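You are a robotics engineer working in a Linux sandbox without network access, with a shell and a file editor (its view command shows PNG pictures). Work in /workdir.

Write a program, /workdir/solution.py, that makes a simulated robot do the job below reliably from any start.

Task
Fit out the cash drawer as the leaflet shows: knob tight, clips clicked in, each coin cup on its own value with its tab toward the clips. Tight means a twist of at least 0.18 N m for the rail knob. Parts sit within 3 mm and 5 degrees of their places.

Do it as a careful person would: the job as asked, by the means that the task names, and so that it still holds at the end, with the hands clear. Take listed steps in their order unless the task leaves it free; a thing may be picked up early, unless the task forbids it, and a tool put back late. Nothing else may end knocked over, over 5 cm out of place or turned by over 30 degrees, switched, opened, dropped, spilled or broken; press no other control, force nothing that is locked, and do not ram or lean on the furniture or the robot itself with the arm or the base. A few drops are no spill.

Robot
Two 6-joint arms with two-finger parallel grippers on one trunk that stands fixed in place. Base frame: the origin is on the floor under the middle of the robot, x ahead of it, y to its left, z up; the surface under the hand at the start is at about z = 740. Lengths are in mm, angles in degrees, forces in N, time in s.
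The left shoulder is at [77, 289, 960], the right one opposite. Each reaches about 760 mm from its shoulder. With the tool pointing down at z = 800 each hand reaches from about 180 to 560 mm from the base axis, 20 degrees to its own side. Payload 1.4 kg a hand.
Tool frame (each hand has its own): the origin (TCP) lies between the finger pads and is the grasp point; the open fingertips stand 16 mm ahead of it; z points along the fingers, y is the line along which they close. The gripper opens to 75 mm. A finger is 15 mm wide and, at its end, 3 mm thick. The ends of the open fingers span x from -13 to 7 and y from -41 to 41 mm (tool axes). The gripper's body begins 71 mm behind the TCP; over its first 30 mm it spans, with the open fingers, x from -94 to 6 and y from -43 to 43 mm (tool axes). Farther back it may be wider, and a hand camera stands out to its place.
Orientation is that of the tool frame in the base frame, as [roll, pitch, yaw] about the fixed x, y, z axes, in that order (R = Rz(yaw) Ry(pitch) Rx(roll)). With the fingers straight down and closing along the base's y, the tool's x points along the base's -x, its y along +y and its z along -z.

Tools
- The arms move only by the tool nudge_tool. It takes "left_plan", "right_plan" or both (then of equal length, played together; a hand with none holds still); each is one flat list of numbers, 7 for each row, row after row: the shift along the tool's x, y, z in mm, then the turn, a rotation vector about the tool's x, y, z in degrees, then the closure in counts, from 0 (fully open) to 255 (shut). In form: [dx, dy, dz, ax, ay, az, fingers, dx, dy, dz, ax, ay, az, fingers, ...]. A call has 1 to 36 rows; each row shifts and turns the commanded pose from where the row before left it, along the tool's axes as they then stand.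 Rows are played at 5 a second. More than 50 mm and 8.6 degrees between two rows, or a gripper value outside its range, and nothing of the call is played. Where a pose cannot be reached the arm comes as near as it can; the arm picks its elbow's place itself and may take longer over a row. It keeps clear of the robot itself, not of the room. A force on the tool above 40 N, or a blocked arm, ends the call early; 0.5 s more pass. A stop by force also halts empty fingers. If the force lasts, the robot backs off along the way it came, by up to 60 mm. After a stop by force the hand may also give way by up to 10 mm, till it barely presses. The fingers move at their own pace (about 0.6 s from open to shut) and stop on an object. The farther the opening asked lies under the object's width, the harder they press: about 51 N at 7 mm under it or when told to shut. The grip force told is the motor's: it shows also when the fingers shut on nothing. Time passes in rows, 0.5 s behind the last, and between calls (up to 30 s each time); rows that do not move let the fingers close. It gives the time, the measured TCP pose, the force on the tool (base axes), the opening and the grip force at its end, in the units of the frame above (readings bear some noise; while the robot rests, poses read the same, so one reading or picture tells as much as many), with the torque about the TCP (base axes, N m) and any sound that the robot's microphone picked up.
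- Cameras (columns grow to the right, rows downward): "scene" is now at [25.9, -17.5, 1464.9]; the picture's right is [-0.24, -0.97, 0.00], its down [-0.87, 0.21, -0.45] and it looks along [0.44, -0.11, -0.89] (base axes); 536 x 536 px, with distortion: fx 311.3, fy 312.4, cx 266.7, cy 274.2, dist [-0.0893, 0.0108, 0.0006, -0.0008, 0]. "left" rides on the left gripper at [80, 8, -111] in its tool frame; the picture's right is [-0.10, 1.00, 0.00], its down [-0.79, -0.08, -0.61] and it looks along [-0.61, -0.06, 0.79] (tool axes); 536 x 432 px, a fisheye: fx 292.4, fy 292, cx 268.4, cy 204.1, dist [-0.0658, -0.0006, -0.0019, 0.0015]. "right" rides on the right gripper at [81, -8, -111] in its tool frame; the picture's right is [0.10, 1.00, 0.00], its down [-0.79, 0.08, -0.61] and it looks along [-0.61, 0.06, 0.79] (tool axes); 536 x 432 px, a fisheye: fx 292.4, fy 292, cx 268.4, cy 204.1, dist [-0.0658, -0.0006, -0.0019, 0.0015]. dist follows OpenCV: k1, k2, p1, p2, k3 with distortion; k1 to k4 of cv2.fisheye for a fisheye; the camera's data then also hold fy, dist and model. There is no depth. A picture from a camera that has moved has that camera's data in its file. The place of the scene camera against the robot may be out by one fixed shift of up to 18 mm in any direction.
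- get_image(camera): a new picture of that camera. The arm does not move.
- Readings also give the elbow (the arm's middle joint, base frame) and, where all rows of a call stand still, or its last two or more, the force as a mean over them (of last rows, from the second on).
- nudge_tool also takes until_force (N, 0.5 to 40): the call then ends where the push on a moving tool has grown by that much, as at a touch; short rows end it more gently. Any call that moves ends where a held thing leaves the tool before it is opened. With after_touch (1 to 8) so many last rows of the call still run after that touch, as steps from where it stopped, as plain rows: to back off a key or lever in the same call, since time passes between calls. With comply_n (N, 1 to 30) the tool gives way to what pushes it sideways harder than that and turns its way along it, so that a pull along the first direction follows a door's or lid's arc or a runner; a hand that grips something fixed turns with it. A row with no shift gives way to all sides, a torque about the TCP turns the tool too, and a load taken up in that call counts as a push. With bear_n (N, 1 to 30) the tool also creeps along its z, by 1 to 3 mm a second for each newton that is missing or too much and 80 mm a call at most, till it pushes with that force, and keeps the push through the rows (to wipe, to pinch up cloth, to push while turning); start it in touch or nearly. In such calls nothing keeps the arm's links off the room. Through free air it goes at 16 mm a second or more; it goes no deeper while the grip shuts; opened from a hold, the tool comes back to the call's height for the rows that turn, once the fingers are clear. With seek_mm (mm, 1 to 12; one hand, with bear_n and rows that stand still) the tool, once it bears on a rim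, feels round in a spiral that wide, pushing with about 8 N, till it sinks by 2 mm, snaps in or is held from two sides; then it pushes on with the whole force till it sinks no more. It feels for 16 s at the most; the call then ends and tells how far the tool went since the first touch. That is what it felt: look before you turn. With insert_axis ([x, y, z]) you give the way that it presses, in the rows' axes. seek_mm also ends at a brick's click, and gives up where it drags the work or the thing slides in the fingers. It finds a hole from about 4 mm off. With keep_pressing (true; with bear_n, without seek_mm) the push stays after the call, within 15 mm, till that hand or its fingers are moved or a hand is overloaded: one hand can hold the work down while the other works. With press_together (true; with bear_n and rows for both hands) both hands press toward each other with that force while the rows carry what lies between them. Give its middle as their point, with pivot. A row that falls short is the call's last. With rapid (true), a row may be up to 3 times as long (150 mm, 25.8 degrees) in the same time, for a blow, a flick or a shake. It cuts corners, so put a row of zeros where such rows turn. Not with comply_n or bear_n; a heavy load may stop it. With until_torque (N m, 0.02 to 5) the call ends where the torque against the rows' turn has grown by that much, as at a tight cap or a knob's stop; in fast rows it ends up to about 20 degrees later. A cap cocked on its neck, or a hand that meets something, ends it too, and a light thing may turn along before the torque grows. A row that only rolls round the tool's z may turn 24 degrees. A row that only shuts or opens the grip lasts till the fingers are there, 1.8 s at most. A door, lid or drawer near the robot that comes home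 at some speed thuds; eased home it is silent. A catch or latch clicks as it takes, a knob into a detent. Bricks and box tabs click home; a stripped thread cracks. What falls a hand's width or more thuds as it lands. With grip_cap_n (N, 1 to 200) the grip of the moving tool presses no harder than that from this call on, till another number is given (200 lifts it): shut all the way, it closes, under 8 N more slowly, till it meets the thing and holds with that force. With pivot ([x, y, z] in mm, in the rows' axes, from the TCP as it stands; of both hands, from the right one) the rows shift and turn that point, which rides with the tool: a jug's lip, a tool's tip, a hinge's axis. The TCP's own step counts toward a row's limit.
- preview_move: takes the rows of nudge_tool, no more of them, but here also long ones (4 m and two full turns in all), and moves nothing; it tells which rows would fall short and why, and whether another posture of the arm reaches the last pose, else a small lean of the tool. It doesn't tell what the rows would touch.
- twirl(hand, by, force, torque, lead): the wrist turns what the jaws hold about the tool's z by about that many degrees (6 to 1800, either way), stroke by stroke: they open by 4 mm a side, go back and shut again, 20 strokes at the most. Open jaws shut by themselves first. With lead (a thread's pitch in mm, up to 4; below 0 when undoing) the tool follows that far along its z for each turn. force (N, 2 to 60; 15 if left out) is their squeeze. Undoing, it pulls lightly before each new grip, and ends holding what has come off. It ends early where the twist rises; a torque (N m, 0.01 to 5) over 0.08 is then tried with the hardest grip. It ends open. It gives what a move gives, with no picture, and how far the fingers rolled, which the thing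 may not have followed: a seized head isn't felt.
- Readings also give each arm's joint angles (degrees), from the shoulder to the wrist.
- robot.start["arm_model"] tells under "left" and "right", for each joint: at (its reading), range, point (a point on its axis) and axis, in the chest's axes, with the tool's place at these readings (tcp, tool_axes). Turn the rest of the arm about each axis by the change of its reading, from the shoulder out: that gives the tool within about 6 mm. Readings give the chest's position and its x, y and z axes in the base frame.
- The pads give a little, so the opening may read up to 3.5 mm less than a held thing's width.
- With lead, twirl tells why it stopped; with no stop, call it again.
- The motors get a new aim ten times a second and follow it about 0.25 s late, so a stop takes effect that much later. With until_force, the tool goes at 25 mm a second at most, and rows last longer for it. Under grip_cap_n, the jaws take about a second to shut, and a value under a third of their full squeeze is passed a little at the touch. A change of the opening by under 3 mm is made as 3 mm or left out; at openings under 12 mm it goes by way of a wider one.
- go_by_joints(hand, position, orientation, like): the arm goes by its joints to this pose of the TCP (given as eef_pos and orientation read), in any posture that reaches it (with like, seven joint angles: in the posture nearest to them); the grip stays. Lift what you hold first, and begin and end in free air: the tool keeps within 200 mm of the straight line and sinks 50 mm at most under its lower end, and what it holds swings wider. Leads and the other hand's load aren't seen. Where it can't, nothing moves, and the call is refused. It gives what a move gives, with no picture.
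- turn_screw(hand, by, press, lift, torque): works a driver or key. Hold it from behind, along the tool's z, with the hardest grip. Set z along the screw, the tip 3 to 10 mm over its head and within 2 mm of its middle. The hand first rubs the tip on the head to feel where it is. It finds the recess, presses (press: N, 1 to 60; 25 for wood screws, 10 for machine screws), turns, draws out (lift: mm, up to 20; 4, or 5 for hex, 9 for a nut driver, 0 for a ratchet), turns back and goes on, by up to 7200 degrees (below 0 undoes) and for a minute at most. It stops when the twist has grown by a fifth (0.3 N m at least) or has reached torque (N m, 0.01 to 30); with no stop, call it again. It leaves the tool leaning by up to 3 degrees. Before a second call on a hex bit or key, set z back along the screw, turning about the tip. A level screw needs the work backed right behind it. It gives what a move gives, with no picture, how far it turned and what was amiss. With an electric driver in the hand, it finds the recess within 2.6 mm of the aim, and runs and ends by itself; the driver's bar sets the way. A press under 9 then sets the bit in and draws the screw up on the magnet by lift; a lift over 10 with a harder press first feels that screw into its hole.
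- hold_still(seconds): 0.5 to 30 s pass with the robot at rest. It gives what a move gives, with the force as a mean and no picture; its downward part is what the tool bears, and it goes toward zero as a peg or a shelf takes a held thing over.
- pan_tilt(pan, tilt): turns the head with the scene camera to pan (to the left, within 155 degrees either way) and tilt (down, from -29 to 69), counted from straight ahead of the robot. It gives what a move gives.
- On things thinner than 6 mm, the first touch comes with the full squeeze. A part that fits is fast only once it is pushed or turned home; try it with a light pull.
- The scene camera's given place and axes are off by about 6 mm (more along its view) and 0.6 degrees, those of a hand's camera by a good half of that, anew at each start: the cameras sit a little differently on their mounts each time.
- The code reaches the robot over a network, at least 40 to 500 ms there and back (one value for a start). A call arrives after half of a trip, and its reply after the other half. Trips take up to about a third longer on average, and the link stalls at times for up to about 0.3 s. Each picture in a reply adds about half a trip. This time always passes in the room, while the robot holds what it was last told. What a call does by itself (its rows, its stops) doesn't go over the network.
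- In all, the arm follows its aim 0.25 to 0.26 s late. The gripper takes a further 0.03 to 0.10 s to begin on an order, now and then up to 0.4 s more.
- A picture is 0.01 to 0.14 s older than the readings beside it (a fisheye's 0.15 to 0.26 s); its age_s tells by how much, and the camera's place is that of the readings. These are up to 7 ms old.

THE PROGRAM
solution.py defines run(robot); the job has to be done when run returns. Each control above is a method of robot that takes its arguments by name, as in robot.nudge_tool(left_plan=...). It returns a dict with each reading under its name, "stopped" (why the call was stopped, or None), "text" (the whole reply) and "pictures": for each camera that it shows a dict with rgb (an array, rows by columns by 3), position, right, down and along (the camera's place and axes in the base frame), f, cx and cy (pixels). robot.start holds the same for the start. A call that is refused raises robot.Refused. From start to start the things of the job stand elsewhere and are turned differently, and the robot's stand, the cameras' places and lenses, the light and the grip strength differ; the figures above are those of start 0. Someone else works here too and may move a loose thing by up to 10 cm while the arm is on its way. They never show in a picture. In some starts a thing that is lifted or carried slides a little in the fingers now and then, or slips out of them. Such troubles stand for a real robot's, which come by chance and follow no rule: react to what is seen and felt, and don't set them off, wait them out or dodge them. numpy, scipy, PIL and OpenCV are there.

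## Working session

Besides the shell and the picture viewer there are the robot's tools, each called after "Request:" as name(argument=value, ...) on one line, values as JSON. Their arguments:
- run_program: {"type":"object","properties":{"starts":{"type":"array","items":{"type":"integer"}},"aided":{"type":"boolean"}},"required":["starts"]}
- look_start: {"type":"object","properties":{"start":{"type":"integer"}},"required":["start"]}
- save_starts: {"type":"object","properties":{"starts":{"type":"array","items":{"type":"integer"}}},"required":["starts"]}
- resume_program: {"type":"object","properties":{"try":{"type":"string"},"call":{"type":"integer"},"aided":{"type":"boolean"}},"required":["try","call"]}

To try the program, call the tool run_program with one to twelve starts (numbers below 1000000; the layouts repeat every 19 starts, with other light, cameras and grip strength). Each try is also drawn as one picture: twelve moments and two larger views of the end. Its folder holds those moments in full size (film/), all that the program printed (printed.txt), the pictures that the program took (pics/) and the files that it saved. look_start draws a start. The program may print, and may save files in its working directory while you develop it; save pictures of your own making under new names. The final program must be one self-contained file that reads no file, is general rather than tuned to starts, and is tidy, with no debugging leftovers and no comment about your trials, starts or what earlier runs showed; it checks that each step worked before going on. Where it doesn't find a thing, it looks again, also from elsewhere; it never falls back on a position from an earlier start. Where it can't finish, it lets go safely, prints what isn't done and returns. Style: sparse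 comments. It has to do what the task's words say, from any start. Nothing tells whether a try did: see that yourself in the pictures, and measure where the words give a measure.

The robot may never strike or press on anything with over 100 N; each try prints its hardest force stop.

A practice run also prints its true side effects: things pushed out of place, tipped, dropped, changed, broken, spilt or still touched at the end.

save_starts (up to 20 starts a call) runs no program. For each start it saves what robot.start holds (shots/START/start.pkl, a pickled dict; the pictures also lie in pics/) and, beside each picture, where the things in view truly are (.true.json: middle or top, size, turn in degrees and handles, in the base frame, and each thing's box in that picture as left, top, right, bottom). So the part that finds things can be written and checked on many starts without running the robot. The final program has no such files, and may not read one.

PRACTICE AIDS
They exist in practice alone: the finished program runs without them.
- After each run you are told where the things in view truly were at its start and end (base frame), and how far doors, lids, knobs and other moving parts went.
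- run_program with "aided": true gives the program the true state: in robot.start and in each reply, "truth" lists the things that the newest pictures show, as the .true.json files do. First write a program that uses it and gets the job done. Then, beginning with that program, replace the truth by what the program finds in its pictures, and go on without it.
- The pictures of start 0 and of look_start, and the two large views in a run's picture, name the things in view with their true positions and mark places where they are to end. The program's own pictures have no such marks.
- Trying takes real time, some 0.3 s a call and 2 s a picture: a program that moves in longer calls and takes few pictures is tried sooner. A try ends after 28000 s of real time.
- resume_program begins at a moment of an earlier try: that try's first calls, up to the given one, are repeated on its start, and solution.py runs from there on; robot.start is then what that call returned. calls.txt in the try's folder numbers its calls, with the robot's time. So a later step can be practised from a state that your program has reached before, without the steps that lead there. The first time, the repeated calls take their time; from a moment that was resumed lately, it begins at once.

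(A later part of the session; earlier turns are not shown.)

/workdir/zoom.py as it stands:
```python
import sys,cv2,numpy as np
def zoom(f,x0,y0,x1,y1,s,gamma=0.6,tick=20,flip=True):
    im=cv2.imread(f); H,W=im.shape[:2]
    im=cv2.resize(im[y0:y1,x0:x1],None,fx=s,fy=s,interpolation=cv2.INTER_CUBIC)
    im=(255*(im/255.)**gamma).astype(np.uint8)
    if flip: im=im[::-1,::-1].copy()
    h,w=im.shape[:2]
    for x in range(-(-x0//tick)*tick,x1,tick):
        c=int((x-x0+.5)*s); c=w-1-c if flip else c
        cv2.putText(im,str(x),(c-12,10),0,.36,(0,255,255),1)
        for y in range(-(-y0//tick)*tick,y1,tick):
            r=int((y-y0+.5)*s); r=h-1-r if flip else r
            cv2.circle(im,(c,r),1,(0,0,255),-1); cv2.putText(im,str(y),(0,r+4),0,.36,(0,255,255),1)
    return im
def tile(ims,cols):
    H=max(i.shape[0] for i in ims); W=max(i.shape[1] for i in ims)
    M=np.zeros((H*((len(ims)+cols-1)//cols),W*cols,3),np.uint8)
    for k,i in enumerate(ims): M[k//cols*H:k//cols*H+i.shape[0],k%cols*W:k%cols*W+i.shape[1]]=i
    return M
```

```bash
cd /workdir; cat dev/g0.py dev/a1.py
```

```text
def pinches(kind):
    """Where two fingers can take a part: point, closing axis, width, depths of the tips past the point, cost."""
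    if kind == "divider":
        yield from (((x, 0, 19.5), Y, 3.9, (3, -7), abs(x) / 40) for x in (0, 25, -25, 50, -50))
        yield from (((x, 0, 19.5), Z, 39, (0.9,), 1.0) for x in (0, 48, -48))
    elif kind == "rail":
        yield from (((x, 0, 5), Y, 27.8, (3.5, 1.7, 0), abs(x) / 25) for x in range(-90, 91, 15))
    elif kind == "knob":
        yield from (((0, 0, 19.5), rz(a) @ X, 26, (6, 3), 0.0) for a in range(0, 180, 15))
        yield from (((0, 0, 4.5), rz(a) @ X, 15.6, (3.5,), 0.7) for a in range(0, 180, 30))
        yield (0, 0, 12.9), Z, 25.8, (4,), 1.0
    elif kind == "clip":
        yield (0, 0, 9), Y, 16.9, (6, 3.5, 1), 0.0
        yield from (((-78.3, 0, -40), ry(a) @ X, 9.9, (7, 3), 1.0) for a in range(0, 180, 15))
        yield (-78.3, 0, -40), Y, 20.8, (3,), 1.6
        yield (0, 0, 4.7), Z, 25.4, (4,), 1.2
        yield from (((-26.1 - 52.2 * t, 0, 10.3 - 50.3 * t), unit((-50.3, 0, 52.2)), 1.9, (7.4,), 2.2) for t in (0.4, 0.7))
    else:
        yield from (((21.4, y, 43), X, 3.5, (8, 4), abs(y) / 30) for y in (0, 7, -7))
        yield (21.4, 0, 42), Y, 31.6, (7, 3), 0.5
        yield from (((x, y, 22), Y, 2.5, (6, 1), 0.5) for x in (0, 7, -7) for y in (33.7, -33.7))
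        yield from (((-21.6, y, 22), X, 2.5, (6, 1), 0.5) for y in (0, 16, -16))
        yield from (((0, y, 17), X, 45.6, (5,), 0.6) for y in (0, 24, -24))
        yield (0, 0, 17), Y, 69.9, (5,), 2.0


class Grasps:
    """Poses of the hand in a part's frame: each pinch, from every side and both ways round."""

    def __init__(self, kind):
        rows = []
        for point, axis, width, depths, cost in pinches(kind):
            first = unit(np.cross(axis, Y if abs(axis[1]) < 0.9 else X))
            for angle in np.arange(0, 360, 7.5):
                z = rot(axis * angle) @ first
                for y in (axis, -axis):
                    R = np.c_[np.cross(y, z), y, z]
                    rows += [(pose(point + z * (depth - 16), R), width, cost + 0.3 * k) for k, depth in enumerate(depths)]
        self.G, self.width, self.cost = map(np.array, zip(*rows))


grasps_of = functools.cache(Grasps)


class Hold:
    """One grasp at one pose of the part, with the opening and the way by which the fingers come and go."""

    def __init__(self, arm, index, T, W, gap, way, cost):
        self.arm, self.index, self.T, self.W, self.gap, self.way, self.cost = arm, index, T, W, gap, way, cost


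def strain(arm, W, press=0.0, steepest=62.0):
    """Cost of hand poses for an arm that also has to rise from them and press below them; inf if it can't."""
    cost = np.full(W.shape[:-2], np.inf)
    tilt = np.degrees(np.arccos(np.clip(-W[..., 2, 2], -1, 1)))
    fit = tilt < steepest
    joints = [arm.posture.joints(shifted(W[fit], Z * up)) for up in (0, -press, 30)]
    least = np.min([slack(q) for q in joints], 0)
    cost[fit] = np.where(least > 2.5, (tilt[fit] / steepest) ** 2 * 1.5 + 1.5 * np.maximum(0, 1 - least / 12)
                         + np.abs(joints[0][:, 5]) / 300, np.inf)
    return cost


def room(model, T, W, width, others):
    """Cost, opening and way for fingers that are to reach W beside these bodies, or None."""
    own = [(model, T)]
    if clearance(hand_at(W, width + 1.6), own, 1) < 0.1 or clearance(hand_at(W, width), others, 1) < 0.6:
        return None
    plumb = Z - W[:3, 1] * W[2, 1]
    ways = [unit(plumb), -W[:3, 2]] if plumb @ -W[:3, 2] > 0.3 else [-W[:3, 2]]
    found = []
    for spare in (16, 9):
        gap = min(75.0, max(width + spare, 13.0))
        free = clearance(hand_at(W, gap), others, 5)
        for way in ways if free > 0.6 else ():
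            least = 5.0
            for back in (0, 7, 16, 28, 45):
                hand = hand_at(shifted(W, way * back), gap)
                least = clearance(hand, own + others if back else own, least)
                if least < 1.2:
                    break
            else:
                found.append((0.12 * (5 - free) + 0.3 * (5 - least) + 0.02 * (16 - spare), gap, way))
                break
        if found and found[0][0] < 0.3:
            break
    return min(found, key=lambda f: f[0], default=None)


class Planner:
    """Finds how a thing gets from where it lies to one of some goal poses."""

    def __init__(self, arms, thing, others, shunned=()):
        self.arms, self.thing, self.others, self.part = arms, thing, others, thing.part
        self.grasps, self.rooms = grasps_of(thing.part.kind), {}
        self.base = self.grasps.cost.copy()
        for W in shunned:
            here = thing.T @ self.grasps.G
            near = np.linalg.norm(here[:, :3, 3] - W[:3, 3], axis=1) < 12
            self.base += 1.5 * (near & (np.einsum("nij,ij->n", here[:, :3, :3], W[:3, :3]) > 2.7))

    def strains(self, poses, press=0.0, among=slice(None)):
        """By arm, grasp and pose."""
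        W = np.array(poses)[None] @ self.grasps.G[among][:, None]
        return np.array([strain(arm, W, press) for arm in self.arms])

    def hold(self, a, index, T, cost):
        key = index, T.tobytes()
        if key not in self.rooms:
            self.rooms[key] = room(self.part.model, T, T @ self.grasps.G[index], self.grasps.width[index], self.others)
        if self.rooms[key]:
            extra, gap, way = self.rooms[key]
            return Hold(self.arms[a], index, T, T @ self.grasps.G[index], gap, way, cost + extra)

    def carry(self, start, goals, press=0.0, fees=0.0, among=None, patience=250):
        """The best pair of holds by which one arm takes the thing from start to a goal, or None."""
        among = np.arange(len(self.base)) if among is None else among
        first = self.strains([start], 0, among) + self.base[among, None]
        usable = np.isfinite(first).any((0, 2))
        among, first = among[usable], first[:, usable]
        if not len(among):
            return None
        last = self.strains(goals, press, among) + fees
        total, best, known = first + last, None, len(self.rooms)
        for flat in np.argsort(total, axis=None)[:20000]:
            a, g, k = np.unravel_index(flat, total.shape)
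            if total[a, g, k] >= (best[0].cost + best[1].cost - 0.1 if best else np.inf):
                break
            if len(self.rooms) - known > patience * (1 if best else 6):
                break
            take = self.hold(a, among[g], start, first[a, g, 0])
            put = take and self.hold(a, among[g], goals[k], last[a, g, k])
            if put and (not best or take.cost + put.cost < best[0].cost + best[1].cost):
                best = take, put
        return best

    def holds(self, poses, press=0.0, most=150):
        """Holds that work at any of these poses, cheapest first; one for each arm and grasp."""
        costs = self.strains(poses, press) + self.base[:, None]
        found, known = {}, len(self.rooms)
        for flat in np.argsort(costs, axis=None):
            a, g, k = np.unravel_index(flat, costs.shape)
            if np.isinf(costs[a, g, k]) or len(found) >= most or len(self.rooms) - known > 1500:
                break
            if (a, g) not in found and (hold := self.hold(a, g, poses[k], costs[a, g, k])):
                found[a, g] = hold
        return sorted(found.values(), key=lambda h: h.cost)

    def by_way_of(self, stops, fees, takes, puts):
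        """The first leg of the best way that sets the thing down at one of the stops and takes it up anew."""
        legs = []
        for holds in (takes, puts):
            arms = [self.arms.index(h.arm) for h in holds]
            costs = self.strains(stops, 3, np.array([h.index for h in holds]))[arms, np.arange(len(holds))]
            legs.append((holds, arms, costs, costs + np.array([h.cost for h in holds])[:, None]))
        hope, best, known = legs[0][3].min(0) + legs[1][3].min(0) + fees, (np.inf, None), len(self.rooms)
        for k in np.argsort(hope):
            if hope[k] >= best[0] - 0.2 or len(self.rooms) - known > (300 if best[1] else 1500):
                break
            pairs = []
            for holds, arms, costs, totals in legs:
                order = [i for i in np.argsort(totals[:, k])[:12] if np.isfinite(totals[i, k])]
                tried = ((holds[i], self.hold(arms[i], holds[i].index, stops[k], costs[i, k])) for i in order)
                pairs.append(next((pair for pair in tried if pair[1]), None))
            if all(pairs) and (cost := sum(h.cost for pair in pairs for h in pair) + fees[k]) < best[0]:
                best = cost, pairs[0]
        return best[1]

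    def meeting(self, take, put, middle):
        """Cost and pose of the thing at which one hand can pass it to the other."""
        giver, taker = self.grasps.G[take.index], self.grasps.G[put.index]
        left, right = (giver, taker) if take.arm.side > 0 else (taker, giver)
        across = unit(right[:3, 2] - left[:3, 2])
        ahead = left[:3, 2] + right[:3, 2]
        ahead = unit(ahead if np.linalg.norm(ahead) > 0.05 else left[:3, 0])
        frame = pose((giver[:3, 3] + taker[:3, 3]) / 2, np.c_[ahead, across, np.cross(ahead, across)])
        turns = [rz(yaw) @ rx(roll) @ ry(dip) for dip in range(0, 360, 15) for yaw in (0, 20, -20) for roll in (0, 20, -20)]
        poses = np.array([pose(middle + (x, 0, 0), R) for R in turns for x in (0, 50, -50)]) @ inv(frame)
        costs = 0
        for arm, G in ((take.arm, giver), (put.arm, taker)):
            costs = costs + np.maximum(*(strain(arm, poses @ G @ pose((0, 0, -back)), 0, 110) for back in (0, 45)))
        for k in np.argsort(costs)[:6]:
            hands = [body for G in (giver, taker) for body in hand_at(poses[k] @ G @ pose((0, 0, -20)), 40)]
            if np.isfinite(costs[k]) and clearance(hands + [(self.part.model, poses[k])], self.others, 25) >= 25:
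                return costs[k], poses[k]
        return np.inf, None

    def pass_on(self, takes, puts, middle):
        """The best holds for taking the thing with one hand and putting it with the other, and where they meet."""
        pairs = []
        for take in takes:
            for put in puts:
                angle = math.degrees(math.acos(np.clip(self.grasps.G[take.index, :3, 2] @ self.grasps.G[put.index, :3, 2], -1, 1)))
                if take.arm is not put.arm and angle > 55:
                    pairs.append((take.cost + put.cost + (abs(angle - 100) / 60) ** 2, take, put))
        best, met = (np.inf, None), 0
        for hope, take, put in sorted(pairs, key=lambda p: p[0])[:2500]:
            if hope >= best[0] - 1.0 or met > (25 if best[1] else 150):
                break
            (giver, width), (taker, its_width) = ((self.grasps.G[h.index], self.grasps.width[h.index]) for h in (take, put))
            tips = np.inf
            for first, second in ((0, 0), (0, 15), (15, 0), (0, 40), (40, 0)):
                one = hand_at(giver @ pose((0, 0, -first)), width + 12 * (second == 0))
                two = hand_at(taker @ pose((0, 0, -second)), its_width + 16 * (first == 0))
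                tips = min(tips, clearance(one, two, 30) if clearance(one[2:], two[2:], 20) >= 20 else -1)
                if tips < 3 or clearance(one[:2] + two[:2], [(self.part.model, HERE)], 1) < -1:
                    break
            else:
                met += 1
                cost, M = self.meeting(take, put, middle)
                if (cost := hope + cost + 0.05 * (30 - tips)) < best[0]:
                    best = cost, (take, put, M)
        return best[1]


class Trouble(Exception):
    """A step did not work out."""


def lowest(bodies):
    return min(apply(T, model.corners)[:, 2].min() for model, T in bodies)


def in_axes(R, root):
    return np.kron(np.eye(2), R) @ root


class Arm:
    """One arm with its camera. Poses named W are the hand's true ones, in the station's frame."""

    def __init__(self, cell, name):
        self.cell, self.name, self.side = cell, name, 1 if name == "left" else -1
        self.read(cell.robot.start)
        self.mount = self.stated_mount = inv(self.reading) @ View(cell.robot.start["pictures"][name]).T
        self.mount_root = in_axes(self.mount[:3, :3], spread((3, 3, 7), 0.4))
        self.rest = inverse(self.side, pose((300, 520 * self.side, 930), hand_down(30 * self.side)))
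        self.aim, self.trim, self.closure, self.gain = self.reading, np.zeros(6), 0.0, np.ones(3)
        self.posture = self.held = self.grip = self.width = None

    def read(self, reply):
        R = Rotation.from_euler("xyz", reply[self.name + "_orientation"], degrees=True).as_matrix()
        self.reading = pose(reply[self.name + "_eef_pos"], R)
        self.q, self.gap = inverse(self.side, self.reading), reply[self.name + "_finger_gap"]
        self.force, self.torque = np.array(reply[self.name + "_force"]), np.array(reply[self.name + "_torque"])

    @property
    def W(self):
        return self.posture.true(self.q)

    def bodies(self, W, gap=None):
        held = [(self.held.part.model, W @ self.grip)] if self.held else []
        return hand_at(W, self.gap if gap is None else gap) + held

    def order(self, W):
        """The pose to command for the hand to be at W."""
        q = self.posture.joints(twist(self.trim, W[:3, 3]) @ W)
        if slack(q) < 0:
            raise Trouble("out of reach")
        return forward(self.side, q)

    def play(self, poses, gaps=None, pace=45.0, **options):
        """Plays commanded poses, each with an opening or None. Tells why the arm stopped early, if it did."""
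        rows, last = [], self.aim
        for T, gap in zip(poses, gaps or [None] * len(poses)):
            if gap is not None:
                self.closure = float(np.clip(255 - gap * 255 / 75, 0, 255))
            far, turn = gap_between(last, T)
            count = max(1, math.ceil(far / pace), math.ceil(turn / 8.4))
            rows += [(blend(last, T, (i + 1) / count), self.closure) for i in range(count)]
            last = T
        for first in range(0, len(rows), 36):
            plan, last = [], self.aim
            for T, closure in rows[first:first + 36]:
                step, last = inv(last) @ T, T
                plan += [*map(float, step[:3, 3]), *map(float, rotvec(step[:3, :3])), closure]
            reply = self.cell.call("nudge_tool", **{self.name + "_plan": plan}, **options)
            self.aim = self.reading if reply["stopped"] else last
            if reply["stopped"]:
                log("STOP", self.name, reply["stopped"])  #D
                return reply["stopped"]

    def glide(self, W, gap=None, pace=25.0, **options):
        return self.play([self.order(W)], [gap], pace, **options)

    def miss(self, W):
        here = self.W
        return np.r_[W[:3, 3] - here[:3, 3], rotvec(W[:3, :3] @ here[:3, :3].T)]

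    def correct(self, W):
        """Lets later commands make up for what the hand now lacks of W."""
        self.trim = np.clip(self.trim + self.miss(W) * np.repeat((1, 0.7), 3), *np.outer((-1, 1), np.repeat((7, 2), 3)))

    def raised(self, W, height):
        up = Z * max(0.0, height - lowest(self.bodies(W)))
        inward = unit((apply(self.posture.base, self.posture.foot) - W[:3, 3]) * (1, 1, 0))
        for pull in (0, 25, 50, 90, -40):
            if slack(self.posture.joints(shifted(W, up + inward * pull))) > 1.5:
                return [shifted(W, np.minimum(up, 30)), shifted(W, up + inward * pull)]
        return [shifted(W, np.minimum(up, 30))]

    def arc(self, A, B):
        """Hand poses from A to B with the joints turning evenly."""
        first, last = self.posture.joints(A), self.posture.joints(B)
        count = max(1, math.ceil(np.abs(last - first).max() / 7.5))
        while True:
            path = [self.posture.true(first + (last - first) * i / count) for i in range(count + 1)]
            if all(far < 44 and turn < 8.2 for far, turn in map(gap_between, path, path[1:])):
                return path[1:]
            count += 1

    def routes(self, A, B):
        """Ways from A to B as rise, passage and descent, plain ones first."""
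        far, turn = gap_between(A, B)
        if far < 130 and turn < 35:
            yield [], [blend(A, B, t) for t in np.linspace(0, 1, int(far / 20 + turn / 6) + 2)[1:]], []
        for height in (92, 140, 200):
            rise, descent = self.raised(A, height), self.raised(B, height)[::-1]
            yield rise, self.arc(rise[-1], descent[0]), descent[1:] + [B]
            middle = (self.posture.joints(rise[-1]) + self.posture.joints(descent[0])) / 2
            middle[1:5] = 20, 85, 60, 0
            middle = self.posture.true(middle)
            yield rise, self.arc(rise[-1], middle) + self.arc(middle, descent[0]), descent[1:] + [B]

    def travel(self, W, gap=None):
        """Goes to W by a way that is clear of all that is known."""
        self.trim, start = np.zeros(6), self.W
        if slack(self.posture.joints(W)) < 0.5:
            raise Trouble("out of reach")
        if slack(self.q) < 0.5:
            start = self.posture.true(np.clip(np.nan_to_num(self.q, nan=30), LOW + (1, 1, 26, 1, 1, 1), HIGH - 1))
        others, wide = self.cell.obstacles(self), max(self.gap, gap or 0)

        def free(U):
            return clearance(self.bodies(U, wide), others, 14)

        for rise, passage, descent in self.routes(start, W):
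            need = min(12, free(rise[-1] if rise else start) - 1, free(passage[-1]) - 1)
            if all(slack(self.posture.joints(U)) > 0.3 for U in rise + passage + descent) and all(
                    free(U) >= max(need, 3 if rise else 1) for U in passage):
                path = rise + (passage if rise else passage[-1:]) + descent
                path = [U for U, before in zip(path, [start] + path) if max(gap_between(U, before)) > 0.3] or [W]
                stopped = self.play([self.order(U) for U in path], [None] * min(len(rise), len(path) - 1) + [gap] * len(path))
                if not stopped and np.linalg.norm(self.miss(W)[:3]) > 8:
                    self.aim = self.reading
                    stopped = self.glide(W)
                if stopped or np.linalg.norm(self.miss(W)[:3]) > 8:
                    raise Trouble(stopped or "the arm fell short")
                return
        raise Trouble("no free way")

    def park(self):
        if np.abs(self.q - self.rest).max() > 5:
            self.travel(self.posture.true(self.rest))

    def picture(self):
        time.sleep(0.25)
        view = View(self.cell.call("get_image", camera=self.name)["pictures"][self.name])
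        self.reading = view.T @ inv(self.stated_mount)
        self.q = inverse(self.side, self.reading)
        return view

    def calibrate(self):
        """Finds how the camera sits on the hand from the fingers in a picture."""
        view = self.picture()
        view.T = self.mount
        fit = Fit([(view, [(BOARD, inv(self.W))])], [(make_hand(round(self.gap, 1)), HERE)], self.mount[:3, 3], self.mount_root, spacing=3)
        log("mount", self.name, self.mount_root @ fit.z, fit.support, fit.seen)  #D
        if fit.support > 0.35:
            z, information = fit.tempered(40)
            self.mount = inv(twist(self.mount_root @ z, self.mount[:3, 3])) @ self.mount
            self.mount_root = self.mount_root @ np.linalg.cholesky(np.linalg.inv(information))
        return fit.support > 0.35

    def look(self, marks=None):
        """A picture, with the camera placed by the fixed things in it."""
        view, cell = self.picture(), self.cell
        marks = marks or [(BOARD, HERE), (DRAWER, HERE)]
        for again in (False, True):
            W = self.posture.foresee(self.q)
            view.T = W @ self.mount
            others = [body for body in cell.seen(None, self) if all(body[0] is not model for model, _ in marks)]
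            vague = np.linalg.norm(self.posture.root[:3]) > 6
            fit = Fit([(view, others)], marks, W[:3, 3], self.posture.root, starts=6 if vague else 2)
            view.placed = fit.seen > (120 if vague else 20) and fit.support > (0.42 if vague else 0.3)
            log("look", self.name, W[:3, 3], "fix", self.posture.root @ fit.z, "sup %.2f" % fit.support, fit.seen, view.placed)  #D
            if view.placed:
                z, information = fit.tempered(30)
                self.posture.learn(-z, information)
            if view.placed or again or fit.seen < 150:
                break
            self.posture.doubt(5, 0.7)
        view.T = self.W @ self.mount
        if self.held:
            self.held.T = self.W @ self.grip
        self.gain = balance(view, cell.seen(None, self), self.gain)
        return view
```

```bash
cd /workdir; cat dev/c1.py dev/dbg.py dev/e5.py; cat dev/show.py show.py off.py dev/off.py 2>/dev/null; ls; ls runs
```

```text
SURE = 0.55
TRUNK = Model().rod((0, 0, 600), (0, 0, 1500), 75, "hand", 8).done(25)


class Cell:
    """The robot and what it knows of the station."""

    def __init__(self, robot):
        self.robot, self.arms = robot, []
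        self.arms = [Arm(self, "left"), Arm(self, "right")]
        self.fixed, self.trunk, self.scene, self.scene_gain = [(BOARD, HERE), (DRAWER, HERE)], None, None, np.ones(3)
        self.dividers = [Thing(DIVIDER, "divider") for _ in range(3)]
        self.rail, self.knob = Thing(RAIL, "rail"), Thing(KNOB, "knob")
        self.clips = [Thing(CLIP, "clip") for _ in range(4)]
        self.cups = {paint: Thing(part, paint + " cup") for paint, part in CUPS.items()}
        self.things = self.dividers + [self.rail, self.knob] + self.clips + list(self.cups.values())

    def call(self, name, **arguments):
        reply = getattr(self.robot, name)(**arguments)
        for arm in self.arms if "left_eef_pos" in reply else ():
            arm.read(reply)
        return reply

    def other(self, arm):
        return self.arms[arm is self.arms[0]]

    def lying(self, but=None):
        return [t for t in self.things if t is not but and t.T is not None and all(arm.held is not t for arm in self.arms)]

    def standing(self, but=None):
        """All but the hands and what they hold."""
        return self.fixed + [self.trunk] + [t.body for t in self.lying(but)]

    def obstacles(self, arm):
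        other = self.other(arm)
        return self.standing() + other.bodies(other.W)

    def seen(self, but, arm=None):
        """What a camera can expect to see."""
        bodies = self.fixed + [t.body for t in self.lying(but) if t.sure]
        for each in self.arms if arm else ():
            if each is arm or np.abs(each.q - each.rest).max() > 5:
                bodies.append((make_hand(round(each.gap)), each.W))
            if each.held not in (None, but):
                bodies.append((each.held.part.model, each.W @ each.grip))
        return bodies

    def relief(self, but=None):
        return Relief([(BOARD, HERE), (DRAWER, HERE)] + [t.body for t in self.lying(but) if t.done])

    def begin(self):
        for arm in self.arms:
            count = math.ceil(np.abs(arm.rest - arm.q).max() / 5) + 1
            arm.play([forward(arm.side, arm.q + (arm.rest - arm.q) * (i + 1) / count) for i in range(count)])
        for pan, tilt in ((0, 60), (-12, 54), (12, 66)):
            self.call("pan_tilt", pan=pan, tilt=tilt)
            view = View(self.call("get_image", camera="scene")["pictures"]["scene"])
            fit = find_station(view, 754)
            log("station", fit.T[:3, 3], fit.support)  #D
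            if fit.support > 0.3:
                break
        else:
            raise Trouble("the drawer is not in sight")
        station = pose((*fit.T[:2, 3], 754), rz(heading(fit.T[:3, 0])))
        self.trunk, self.scene_pose = (TRUNK, inv(station)), inv(fit.T)
        for arm in self.arms:
            arm.posture = Posture(arm.side, station)
        self.overview(view)
        leaflet = find_leaflet(self.scene, self.fixed)
        self.fixed.append((LEAFLET, pose((210, 0, TABLE)) if leaflet is None else leaflet))
        for arm in self.arms:
            self.warm_up(arm)

    def overview(self, view=None):
        if view is None:
            for arm in self.arms:
                arm.park()
            view = View(self.call("get_image", camera="scene")["pictures"]["scene"])
        view.T = self.scene_pose @ view.T
        fit = Fit([(view, [t.body for t in self.lying() if t.sure])], self.fixed[:2], np.zeros(3), spread((4, 4, 1), (0.2, 0.2, 1)))
        view.T = inv(fit.move) @ view.T
        self.scene, self.scene_gain = view, balance(view, self.seen(None), self.scene_gain)

    def viewpoint(self, target, arms=None, past=()):
        """An arm and a pose from which its camera has a near and open view of the target, unlike the past ones."""
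        found, standing = [], self.standing()
        for arm in arms or self.arms:
            ahead = heading(target - apply(arm.posture.base, arm.posture.foot))
            poses = [pose(target - R @ (28, 0, far), R) for far in (85, 115, 160) for yaw in range(-120, 121, 30)
                     for pitch in (-15, 0, 12, 25, 38) for roll in (0, 20, -20)
                     for R in [hand_down(ahead + yaw, pitch, roll)]]
            poses = np.array([shifted(W, Z * max(0, 100 - W[2, 3])) for W in poses])
            eyes = (poses @ arm.mount)[:, :3, 3]
            far = np.linalg.norm(eyes - target, axis=1)
            costs = strain(arm, poses) + far / 70 + 3 * (1 - (eyes - target)[:, 2] / far)
            costs += sum(2 * np.exp(-np.linalg.norm(eyes - eye, axis=1) / 70) for eye in past)
            costs += 1.0 * (np.abs(self.other(arm).q - self.other(arm).rest).max() > 5)
            around = target + np.array([(0, 0, 0), (14, 0, 0), (-14, 0, 0), (0, 14, 0), (0, -14, 0)])
            for k in np.argsort(costs)[:70]:
                if np.isfinite(costs[k]) and clearance(arm.bodies(poses[k], 75), standing, 20) >= 20:
                    rays = (around - eyes[k]) / np.linalg.norm(around - eyes[k], axis=1, keepdims=True)
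                    hidden = (cast(self.seen(None), eyes[k], rays)[0] < far[k] - 45).mean()
                    found.append((costs[k] + 3 * hidden, arm, poses[k]))
        if not found:
            raise Trouble("no place to look from")
        return min(found, key=lambda f: f[0])[1:]

    def look_at(self, target, arms=None, past=()):
        arm, W = self.viewpoint(np.array(target, float), arms, past)
        self.other(arm).park()
        arm.travel(W, 75)
        return arm, arm.look()

    def warm_up(self, arm):
        """Learns where the camera sits on the hand and where the hand truly is."""
        self.other(arm).park()
        arm.travel(pose((-95, 330 * arm.side, 135), hand_down(35 * arm.side, -8)), 75)
        good = 0
        for gap in (75, 30, 55, 15):
            if good < 2:
                arm.play([arm.aim], [gap])
                good += arm.calibrate()
        past = []
        for target in ((-60, 150, 20), (40, 230, 20), (0, 100, 20), (-60, 260, 0)):
            if len(past) < 1 or np.linalg.norm(arm.posture.root[:3]) > 6 and not view.placed:
                view = self.look_at(np.multiply(target, (1, arm.side, 1)), [arm], past)[1]
                past.append(view.T[:3, 3])
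        if not view.placed:
            raise Trouble("the %s hand's camera can't make out the drawer" % arm.name)
        (self.survey_left if arm.side > 0 else self.survey_right)(arm)

    def survey_left(self, arm):
        for target in ((-70, 290, 15), (90, 290, 25)):
            view = self.look_at(target, [arm])[1]
            for part, homes in HOMES.items():
                for home in homes:
                    self.check_home(view, arm, part, home)

    def survey_right(self, arm):
        pass

    def check_home(self, view, arm, part, home):
        alike = [t for t in self.things if t.part is part]
        if all(t.sure for t in alike) or any(t.sure and difference(part, t.T, home)[0] < 10 for t in alike):
            return
        others = self.seen(None, arm) + [(p.model, T) for p, homes in HOMES.items() for T in homes if T is not home]
        sighting = Sighting(view, part, home, others, spread((1.5, 1, 0.5), (0.7, 0.7, 1)))
        log("home", part.kind, home[:3, 3], sighting)  #D
        if sighting.score > SURE:
            thing = next(t for t in alike if not t.sure)
            thing.T, thing.sure = sighting.T, True

    def spot(self, view, arm, thing, thorough=False):
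        """Updates a thing from a hand's picture. Tells whether it was seen."""
        part, others, relief = thing.part, self.seen(thing, arm), self.relief(thing)
        found = []
        if thing.sure:
            sighting = Sighting(view, part, thing.T, others, spread(2, 2.5))
            found = [grounded(view, sighting, others, relief)]
            log("track", thing.name, found[0])  #D
            if found[0].share < 0.5 and found[0].score < SURE:
                return False
        if not found or found[0].score < SURE:
            found += detect(view, part, others, relief, None if thing.T is None else thing.centre, 160, thorough)[:1]
            log("detect", thing.name, *found)  #D
        best = max(found, key=lambda s: s.score, default=None)
        if best and best.score > SURE:
            thing.T, thing.sure = best.T, True
        elif not best or best.score < 0.3 or not thing.sure:
            thing.sure = False
        return bool(best) and best.score > SURE

    def review(self, view, arm, thing):
        """Updates the thing and the loose things around it. Tells whether the thing was seen."""
        seen = self.spot(view, arm, thing)
        for other in self.lying(thing):
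            if not other.done and thing.T is not None and np.linalg.norm(other.centre - thing.centre) < 115:
                if view.inside(view.project(other.centre), 30):
                    self.spot(view, arm, other)
        return seen


import os, pickle
np.set_printoptions(precision=1, suppress=True, linewidth=200)
CLOCK = {"t": 0.0, "n": 0}


def log(*items):
    print("%.0f #%d" % (CLOCK["t"], CLOCK["n"]), *items, file=open("log.txt", "a"))


def brief(T):
    return "%s r%s" % (T[:3, 3], rotvec(T[:3, :3]))


Sighting.__str__ = lambda s: "<%.2f sup%.2f n%d col%.2f bl%.2f sh%.2f %s>" % (s.score, s.fit.support, s.fit.seen, s.colour, s.blotchy, s.share, brief(s.T))
Hold.__str__ = lambda h: "<%s c%.2f tilt%.0f tip%s y%s gap%.0f>" % (h.arm.name, h.cost, np.degrees(np.arccos(-h.W[2, 2])), apply(inv(h.T) @ h.W, (0, 0, 16)), (inv(h.T) @ h.W)[:3, 1], h.gap)
_call, _look = Cell.call, Arm.look


def state_of(cell):
    return dict(things=[(t.T, t.sure, t.done) for t in cell.things], leaflet=[T for _, T in cell.fixed[2:]], trunk=cell.trunk and cell.trunk[1],
                scene_pose=getattr(cell, "scene_pose", None), scene_gain=cell.scene_gain,
                arms=[({k: v for k, v in vars(a).items() if k not in ("cell", "posture", "held")}, a.posture and dict(vars(a.posture)),
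                       a.held and cell.things.index(a.held)) for a in cell.arms])


def restore(cell, s):
    for t, v in zip(cell.things, s["things"]):
        t.T, t.sure, t.done = v
    cell.fixed += [(LEAFLET, T) for T in s["leaflet"]]
    cell.trunk, cell.scene_pose, cell.scene_gain = (TRUNK, s["trunk"]), s["scene_pose"], s["scene_gain"]
    for a, (v, p, h) in zip(cell.arms, s["arms"]):
        vars(a).update(v)
        a.posture = Posture(a.side, HERE)
        vars(a.posture).update(p)
        a.held = None if h is None else cell.things[h]


def call(cell, name, **arguments):
    os.makedirs("state", exist_ok=True)
    pickle.dump(state_of(cell), open("state/%d.pkl" % CLOCK["n"], "wb"))
    reply = _call(cell, name, **arguments)
    CLOCK["t"], CLOCK["n"] = reply.get("time_s", CLOCK["t"]), CLOCK["n"] + 1
    cell.reply = reply
    for line in reply["text"].split("\n"):
        if "sound" in line or "heard" in line:
            log("SOUND", line)
    return reply


Cell.call = call


def resumed(cell):
    if cell.robot.start["time_s"] == 0:
        return False
    folder, n = open("/workdir/resume.txt").read().split()
    restore(cell, pickle.load(open("/workdir/runs/%s/state/%s.pkl" % (folder, n), "rb")))
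    CLOCK["n"] = int(n)
    for a in cell.arms:
        a.read(cell.robot.start)
    return True


def take(cell, thing, hold, force=30):
    arm = hold.arm
    cell.other(arm).park()
    G, width = inv(hold.T) @ hold.W, grasps_of(thing.part.kind).width[hold.index]
    arm.travel(shifted(hold.W, hold.way * 45), hold.gap)
    cell.review(arm.look(), arm, thing)
    W = thing.T @ G
    arm.glide(shifted(W, hold.way * 14)); log('miss', arm.miss(shifted(W, hold.way * 14)))
    arm.correct(shifted(W, hold.way * 14))
    arm.glide(W); log('miss', arm.miss(W))
    arm.play([arm.aim], [0], grip_cap_n=force); log('gap', arm.gap, cell.reply[arm.name + '_grasp_force'], arm.miss(W))
    grip = inv(arm.W) @ thing.T
    pad = grip @ G
    grip = twist(np.r_[0, -pad[1, 3], 0, np.degrees(np.cross(pad[:3, 1], Y))], pad[:3, 3]) @ grip
    arm.held, arm.grip, arm.width = thing, grip, width


def inspect(cell, arm, view):
    thing, W = arm.held, arm.W
    s = Sighting(view, thing.part, W @ arm.grip, cell.seen(thing, arm), in_axes(W[:3, :3], spread((1.2, 0.6, 1.0), (0.6, 1.5, 0.6))), W[:3, 3])
    new = inv(W) @ s.T
    log('held', s, 'change', (new @ inv(arm.grip))[:3, 3], rotvec((new @ inv(arm.grip))[:3, :3]))
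    arm.grip, thing.T = new, s.T


def run(robot):
    cell = Cell(robot)
    if not resumed(cell):
        cell.begin()
    for thing, y in zip(cell.dividers, (-75, 0, 75)):
        first, last = Planner(cell.arms[:1], thing, cell.standing(thing)).carry(thing.T, [pose((39.6, y, FLOOR), rz(a)) for a in (0, 180)], 8)
        log(first, last)
        take(cell, thing, first)
        arm, goal = first.arm, last.T
        def at(h): return shifted(goal, Z * h) @ inv(arm.grip)
        def where(tag):
            D = arm.W @ arm.grip @ inv(goal); log(tag, (arm.W @ arm.grip)[:3, 3] - goal[:3, 3], rotvec(D[:3, :3]), 'F', arm.force)
        arm.travel(at(60))
        inspect(cell, arm, arm.look([(DRAWER, HERE)])); where('60')
        arm.glide(at(50)); where('50'); arm.correct(at(50))
        arm.glide(at(43)); where('43')
        inspect(cell, arm, arm.look([(DRAWER, HERE)])); where('43')
        arm.correct(at(43))
        arm.glide(at(29), pace=4); where('29')
        inspect(cell, arm, arm.look([(DRAWER, HERE)])); where('29')
        if arm.miss(at(29))[2] < -2.5:
            arm.play([arm.order(shifted(at(29), (0.12 * i * math.cos(i), 0.12 * i * math.sin(i), 0))) for i in range(24)] + [arm.order(at(29))]); where('wiggled')
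        if arm.miss(at(29))[2] > -2.5:
            arm.glide(at(-4), pace=8); where('down')
        inspect(cell, arm, arm.look([(DRAWER, HERE)])); where('end')
        arm.play([arm.aim], [16]); arm.held = None; thing.done = True
        arm.glide(shifted(arm.W, Z * 60))
        cell.spot(arm.look([(DRAWER, HERE)]), arm, thing)
import sys
exec(open('lib.py').read())
src=open('dev/a1.py').read()+open('dev/c1.py').read()
def state(run,n): return pickle.load(open(f'runs/{run}/state/{n}.pkl','rb'))
PARTS=[DIVIDER]*3+[RAIL,KNOB]+[CLIP]*4+list(CUPS.values())
def picture(run,n):
    calls=[int(l.split()[0]) for l in open(f'runs/{run}/calls.txt') if 'get_image' in l]
    files=sorted((f for f in glob.glob(f'runs/{run}/pics/*.png') if '/000_' not in f),key=lambda f:int(f.split('/')[-1].split('_')[0]))
    return files[calls.index(n)-len(calls)]
def shot(run,n,marks=True,s=2,crop=None,gamma=.7):
    f=picture(run,n); v=load(f); v.name='#%d....'%n; st=state(run,n); bodies=[]
    if 'scene' in f: v.T=st['scene_pose']@v.T; others=[]
    else:
        a,p,h=st['arms'][0 if 'left' in f else 1]; P=Posture(a['side'],HERE); vars(P).update(p); W=P.true(a['q']); v.T=W@a['mount']; others=[(make_hand(round(a['gap'])),W)]; v.W=W
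    v.bodies=[(BOARD,HERE),(DRAWER,HERE)]+[(pt.model,t[0]) for pt,t in zip(PARTS,st['things']) if t[0] is not None]; v.others=others; v.st=st
    return v if marks is None else draw(v,v.bodies if marks else [],others,s,gamma,crop)
if __name__=='__main__':
    run=glob.glob('runs/'+sys.argv[1]+'*')[0][5:]; opts=dict(a.split('=') for a in sys.argv[2:] if '=' in a); ns=[int(a) for a in sys.argv[2:] if '=' not in a]
    crop=eval(opts.get('crop','None')); ims=[shot(run,n,int(opts.get('m',1)),float(opts.get('s',1.2)),crop,float(opts.get('g',.7))) for n in ns]
    cv2.imwrite('v/a.png',tile(ims,int(opts.get('c',2))))
# offline cell from a saved state
exec(open('show.py').read().split("if __name__")[0])
for _f in ['dev/a1.py','dev/c1.py']+sorted(glob.glob('dev/s?.py'))+['dev/dbg.py']: exec(compile(open(_f).read(),_f,'exec'))
np.set_printoptions(precision=2,suppress=True,linewidth=200)
def log(*a): print(*a)
class Bot:
    start=pickle.load(open('shots/0/start.pkl','rb'))
def cell_at(run,n):
    run=glob.glob('runs/'+run+'*')[0][5:]; c=Cell(Bot()); restore(c,state(run,n)); c.run=run; return c
def view_at(c,n):
    v=shot(c.run,n,None); balance(v,c.seen(None,c.arms['right' in picture(c.run,n)]),np.ones(3)); return v
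D.pkl
P.pkl
P3.pkl
P4.pkl
PH.pkl
PH2.pkl
PKC.pkl
PL.pkl
__pycache__
ba.py
ba2.py
cupT.pkl
dev
floor.npy
hyp.pkl
kin_test.py
lay.py
lib.py
mk.sh
mont.py
off.py
par.py
par2.py
pics
runs
sceneT.pkl
shots
show.py
solution.py
start0
t.py
t2.py
t_k.py
tools.py
tp.py
up.py
v
views.pkl
views2.pkl
views3.pkl
views4.pkl
zoom.py
002_start1
003_start12
004_start12
005_start10
005_start14
005_start6
006_start10
006_start6
007_start0
008_start0
009_start3
010_start3
```

View /workdir/start0/pics/000_scene.png

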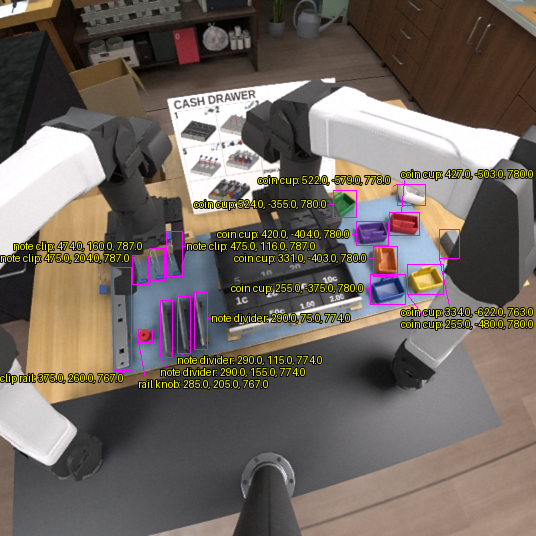

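```bash
cd /workdir; cat runs/010_start3/log.txt | cut -c1-220; cat runs/010_start3/calls.txt | cut -c1-150 | head -50; cat lib.py; grep -n "^def " tools.py
```

```text
1 3.6 s nudge_tool
2 5.2 s nudge_tool
3 6.5 s pan_tilt
4 6.6 s get_image
5 8.9 s nudge_tool
6 9.7 s nudge_tool
7 10.1 s get_image
8 11.4 s nudge_tool
9 11.8 s get_image
10 14.5 s nudge_tool
11 14.9 s get_image
12 16.9 s nudge_tool
13 17.3 s get_image
14 20.9 s nudge_tool
15 21.3 s get_image
16 25.1 s nudge_tool
17 26.6 s nudge_tool
18 27.4 s nudge_tool
19 27.8 s get_image
20 29.1 s nudge_tool
21 29.5 s get_image
22 31.9 s nudge_tool
23 32.3 s get_image
24 35.2 s nudge_tool
25 38.2 s nudge_tool
26 38.6 s get_image
27 39.9 s nudge_tool
28 40.8 s nudge_tool
29 43.0 s nudge_tool
30 47.2 s nudge_tool
31 47.6 s get_image
32 48.6 s nudge_tool
33 49.5 s nudge_tool
34 49.8 s get_image
35 51.4 s nudge_tool
36 51.7 s get_image
37 57.5 s nudge_tool
38 59.1 s nudge_tool
39 59.5 s get_image
40 61.1 s nudge_tool
41 62.4 s nudge_tool
42 62.7 s get_image
43 66.7 s nudge_tool
44 67.0 s get_image
45 68.3 s nudge_tool
46 69.1 s nudge_tool
47 71.0 s nudge_tool
import os as _os
for _f in ['dev/k0.py','dev/k1.py','dev/v0.py','dev/k2.py','dev/glyph.py','dev/m0.py','dev/m1.py','dev/p0.py','dev/c0.py','dev/g0.py','tools.py']:
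    if _os.path.exists(_f): exec(compile(open(_f).read(),_f,'exec'))
RAILS=[(375,260),(325,260),(475,410),(425,360),(425,360),(475,410),(325,360),(475,360),(425,310),(425,260),(425,460),(425,410),(375,460),(375,310),(425,410),(425,410),(325,360),(325,360),(375,360)]
def origin(k): return np.array([RAILS[k%19][0],RAILS[k%19][1]-400,754.])
3:def load(path):
6:def rectify(v,z,x0,x1,y0,y1,s=2,T=None,grid=50,gamma=1):
20:def draw(v,bodies,others=(),s=2,gamma=.7,crop=None,spacing=4,fit=None):
34:def around(v,P,r):
36:def tool_of(st,side): return pose(st[side+'_eef_pos'],Rotation.from_euler('xyz',st[side+'_orientation'],degrees=True).as_matrix())
37:def truth_of(k):cat: runs/010_start3/log.txt: No such file or directory
```

```bash
cd /workdir; ls runs/010_start3 runs/010_start3/*/ | head -90; cut -c1-200 runs/010_start3/printed.txt | head -90; cat tools.py | sed -n 37,60p
```

```text
runs/010_start3:
calls.txt
film
film.png
pics
printed.txt
solution.py
state

runs/010_start3/film/:
00_0s.png
01_5s.png
02_7s.png
03_12s.png
04_17s.png
05_25s.png
06_38s.png
07_47s.png
08_58s.png
09_63s.png
10_68s.png
11_71s.png

runs/010_start3/pics/:
000_left.json
000_left.png
000_right.json
000_right.png
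000_scene.json
000_scene.png
005_scene.json
005_scene.png
008_left.json
008_left.png
010_left.json
010_left.png
013_left.json
013_left.png
016_left.json
016_left.png
018_left.json
018_left.png
023_right.json
023_right.png
025_right.json
025_right.png
028_right.json
028_right.png
032_left.json
032_left.png
038_left.json
038_left.png
041_left.json
041_left.png
043_left.json
043_left.png
047_left.json
047_left.png
050_left.json
050_left.png
053_left.json
053_left.png

runs/010_start3/state/:
0.pkl
1.pkl
10.pkl
11.pkl
12.pkl
13.pkl
14.pkl
15.pkl
16.pkl
17.pkl
18.pkl
19.pkl
2.pkl
20.pkl
21.pkl
22.pkl
23.pkl
24.pkl
25.pkl
26.pkl
27.pkl
28.pkl
29.pkl
3.pkl
30.pkl
31.pkl
6 #4 station [417.1 -41.9 774.9] 0.6181535652919686
10 #7 mount left [-3.6  0.2  3.7  0.   0.1 -0. ] 0.7143479850304925 212
11 #9 mount left [ 0.   0.8  1.8  0.  -0.3  0.4] 0.6122441138076635 176
14 #11 look left [-37.1 134.8 105.4] fix [ 3.6  2.3  5.5 -0.5 -1.2  7.1] sup 0.71 900 True
17 #13 look left [-42.6 285.6 101.5] fix [ 4.2 -0.8  5.6  0.6 -0.2 -0.2] sup 0.54 805 True
17 #13 home divider [-85. 215.   0.] <0.93 sup0.79 n157 col0.89 bl0.11 sh0.93 [-83.6 214.   -0. ] r[-0.6 -0.1 -0. ]>
17 #13 home divider [-85. 255.   0.] <0.90 sup0.76 n187 col0.87 bl0.11 sh1.00 [-83.6 253.3   0. ] r[-0.5 -0.1 -0. ]>
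17 #13 home divider [-85. 295.   0.] <1.00 sup0.89 n125 col0.84 bl0.08 sh0.94 [-85. 293.   0.] r[ 0.4 -0.  -0.1]>
17 #13 home rail [  0. 400.   8.] <0.64 sup0.67 n275 col0.61 bl0.19 sh0.73 [ -0.  395.3   6.9] r[-0.2 -0.6 -0.2]>
17 #13 home clip [135.4 212.   47.7] <0.03 sup0.05 n49 col0.00 bl0.01 sh0.33 [135.3 211.8  47.7] r[-0.1 -2.   0.3]>
17 #13 home clip [135.4 256.   47.7] <0.92 sup0.82 n67 col0.92 bl0.06 sh0.34 [132.3 254.8  47.5] r[-0.  -2.1  0.6]>
17 #13 home clip [135.4 300.   47.7] <0.98 sup0.88 n74 col0.92 bl0.06 sh0.37 [131.9 298.5  47.4] r[-0.1 -2.2  0.8]>
17 #13 home clip [135.4 344.   47.7] <-0.00 sup0.00 n0 col0.00 bl1.00 sh0.00 [135.4 344.   47.7] r[ 0.  -2.1  0. ]>
21 #15 look left [ 88.  262.4 111.5] fix [-0.2 -0.3 -1.5 -0.5 -0.5  0.1] sup 0.60 302 True
21 #15 home clip [135.4 212.   47.7] <-0.10 sup0.14 n155 col-0.01 bl0.28 sh0.45 [136.5 211.3  47.8] r[ 0.1 -2.1 -0.3]>
21 #15 home clip [135.4 344.   47.7] <0.90 sup0.67 n171 col0.94 bl0.07 sh0.97 [136.  342.6  47.6] r[-0.  -2.1 -0.6]>
27 #19 mount right [-0.5  2.4  6.4  0.1  0.5 -0.1] 0.6603779613561029 210
29 #21 mount right [ 0.1 -0.3  1.4  0.  -0.1 -0.2] 0.6518020833344288 171
32 #23 look right [ -35.3 -140.7  109.1] fix [ 4.   5.7  4.5  1.2 -3.8 -1.3] sup 0.83 900 True
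32 #23 <left c0.66 tilt38 tip[ 1.8 -0.  17.1] y[-0.  1. -0.] gap20> <left c0.72 tilt38 tip[ 1.8  0.  17.1] y[0. 1. 0.] gap20>
38 #26 look left [-93.2 216.7  77.2] fix [-0.  -0.2 -6.7 -0.6  0.2  0.4] sup 0.68 793 True
38 #26 track divider <0.96 sup0.82 n122 col0.86 bl0.07 sh0.96 [-85.4 215.   -0.1] r[-0.1  0.   0.1]>
38 #26 track divider <0.89 sup0.73 n161 col0.89 bl0.11 sh0.95 [-85.4 254.8  -0.1] r[-0.2  0.1  0.1]>
38 #26 track divider <0.68 sup0.73 n166 col0.61 bl0.20 sh0.96 [-86.1 294.9  -0.2] r[0.5 0.2 0.3]>
40 #27 miss [ 0.9 -1.4 -0.8 -0.  -0.1  0.1]
41 #28 miss [-0.9 -0.1 -0.1 -0.1 -0.3  0.2]
43 #29 gap 3.2 31.2 [-1.7  1.3 -0.2  0.2  0.   0.2]
47 #31 look left [ 29.4 -74.9  94.5] fix [-0.6 -1.8 -0.  -0.3 -0.2  0.1] sup 0.75 474 True
47 #31 held <0.88 sup0.73 n99 col0.95 bl0.17 sh0.86 [ 40.5 -73.3  65.2] r[ 0.3 -1.6  0.1]> change [-3.2 -0.   1.3] [ 0.1 -2.3 -0.7]
47 #31 60 [ 0.9  1.7 60.9] [ 0.3 -1.6  0.1] F [ 2.  -2.6  0. ]
49 #32 50 [-1.6 -0.6 51.6] [ 0.3 -0.3 -0.1] F [-7.4 12.  -0.2]
50 #33 43 [-0.9  1.5 41.9] [0.  0.2 0. ] F [-0.8 -0.2  1. ]
50 #34 look left [ 29.3 -73.1  76. ] fix [ 0.8  0.1 -0.4  0.  -0.1  0.1] sup 0.74 561 True
50 #34 held <0.93 sup0.80 n99 col0.94 bl0.16 sh0.85 [ 39.2 -73.4  47. ] r[-0.1 -0.2  0.1]> change [-0.5 -0.   0.4] [ 0.1 -0.4 -0.1]
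50 #34 43 [-0.4  1.6 42.7] [-0.1 -0.2  0.1] F [-0.8 -0.2  1. ]
51 #35 29 [-1.1  1.6 33.7] [0.6 0.4 0. ] F [-3.5 -2.2  9.8]
51 #36 look left [ 28.8 -73.4  67.3] fix [ 0.8  0.8 -2.   0.   0.   0.2] sup 0.73 585 True
51 #36 held <0.83 sup0.76 n91 col0.85 bl0.19 sh0.86 [ 39.5 -74.2  38.4] r[ 0.4 -2.7  0.1]> change [ 1.4 -0.4  0.8] [ 0.1 -3.1 -0.2]
51 #36 29 [-0.1  0.8 34.1] [ 0.4 -2.7  0.1] F [-3.5 -2.2  9.8]
58 #37 wiggled [ 2.4 -2.3 29.2] [ 0.   0.3 -0.1] F [-1.3  1.4  1.6]
59 #38 down [ 4.1 -1.2 11.4] [ 0.2 -1.2  0.1] F [-1.8 -1.7 20.6]
59 #39 look left [ 33.9 -75.6  46.1] fix [-0.1  0.4 -1.4 -0.4  0.7 -0.4] sup 0.27 658 False
59 #39 look left [ 33.9 -75.6  46.1] fix [-0.5 -0.3 -3.3  0.1  0.3 -0. ] sup 0.72 649 True
59 #39 held <0.71 sup0.57 n75 col0.88 bl0.19 sh0.82 [ 44.9 -76.2  19.2] r[-0.4  1.7  0. ]> change [-2.   0.1 -0.6] [ 0.6  3.  -0.1]
59 #39 end [ 5.3 -1.2 14.9] [-0.4  1.7  0. ] F [-1.8 -1.7 20.6]
62 #42 look left [ 32.9 -77.5  92.2] fix [ 1.2 -0.7  1.2 -0.  -0.5 -0.1] sup 0.64 512 True
62 #42 track divider <0.94 sup0.81 n109 col0.95 bl0.15 sh1.00 [ 43.7 -76.5  22.8] r[-0.3  9.9  1.1]>
62 #42 <left c0.16 tilt15 tip[ 0.8 -0.  16.6] y[-0.  1.  0.] gap20> <left c0.46 tilt15 tip[ 0.8  0.  16.6] y[0. 1. 0.] gap20>
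67 #44 look left [-88.6 255.5  77.2] fix [ 0.2 -1.9 -0.4 -0.2  0.2  0.1] sup 0.61 802 True
67 #44 track divider <0.96 sup0.84 n135 col0.83 bl0.07 sh1.00 [-83.7 255.   -0. ] r[ 0.5 -0.  -0.3]>
67 #44 track divider <0.91 sup0.75 n182 col0.89 bl0.11 sh1.00 [-84.3 294.2  -0.1] r[-0.1  0.2 -0.2]>
68 #45 miss [-0.1  0.3 -2.3  0.  -0.1 -0.4]
69 #46 miss [-1.8 -0.   0.9  0.1 -0.1 -0.3]
71 #47 gap 3.2 31.9 [-1.6  0.1  1.4  0.1 -0.2  0.2]
Traceback (most recent call last):
  File "solution.py", line 1777, in run
    arm.travel(at(60))
    ~~~~~~~~~~^^^^^^^^
  File "solution.py", line 1445, in travel
    raise Trouble("no free way")
<run_path>.Trouble: no free way
def truth_of(k):
    seen={}
    for f in sorted(glob.glob(f'shots/{k%19}/pics/*.true.json')):
        for t in json.load(open(f))['things']: seen[t['name'],tuple(t['centre'])]=t
    return list(seen.values())
```

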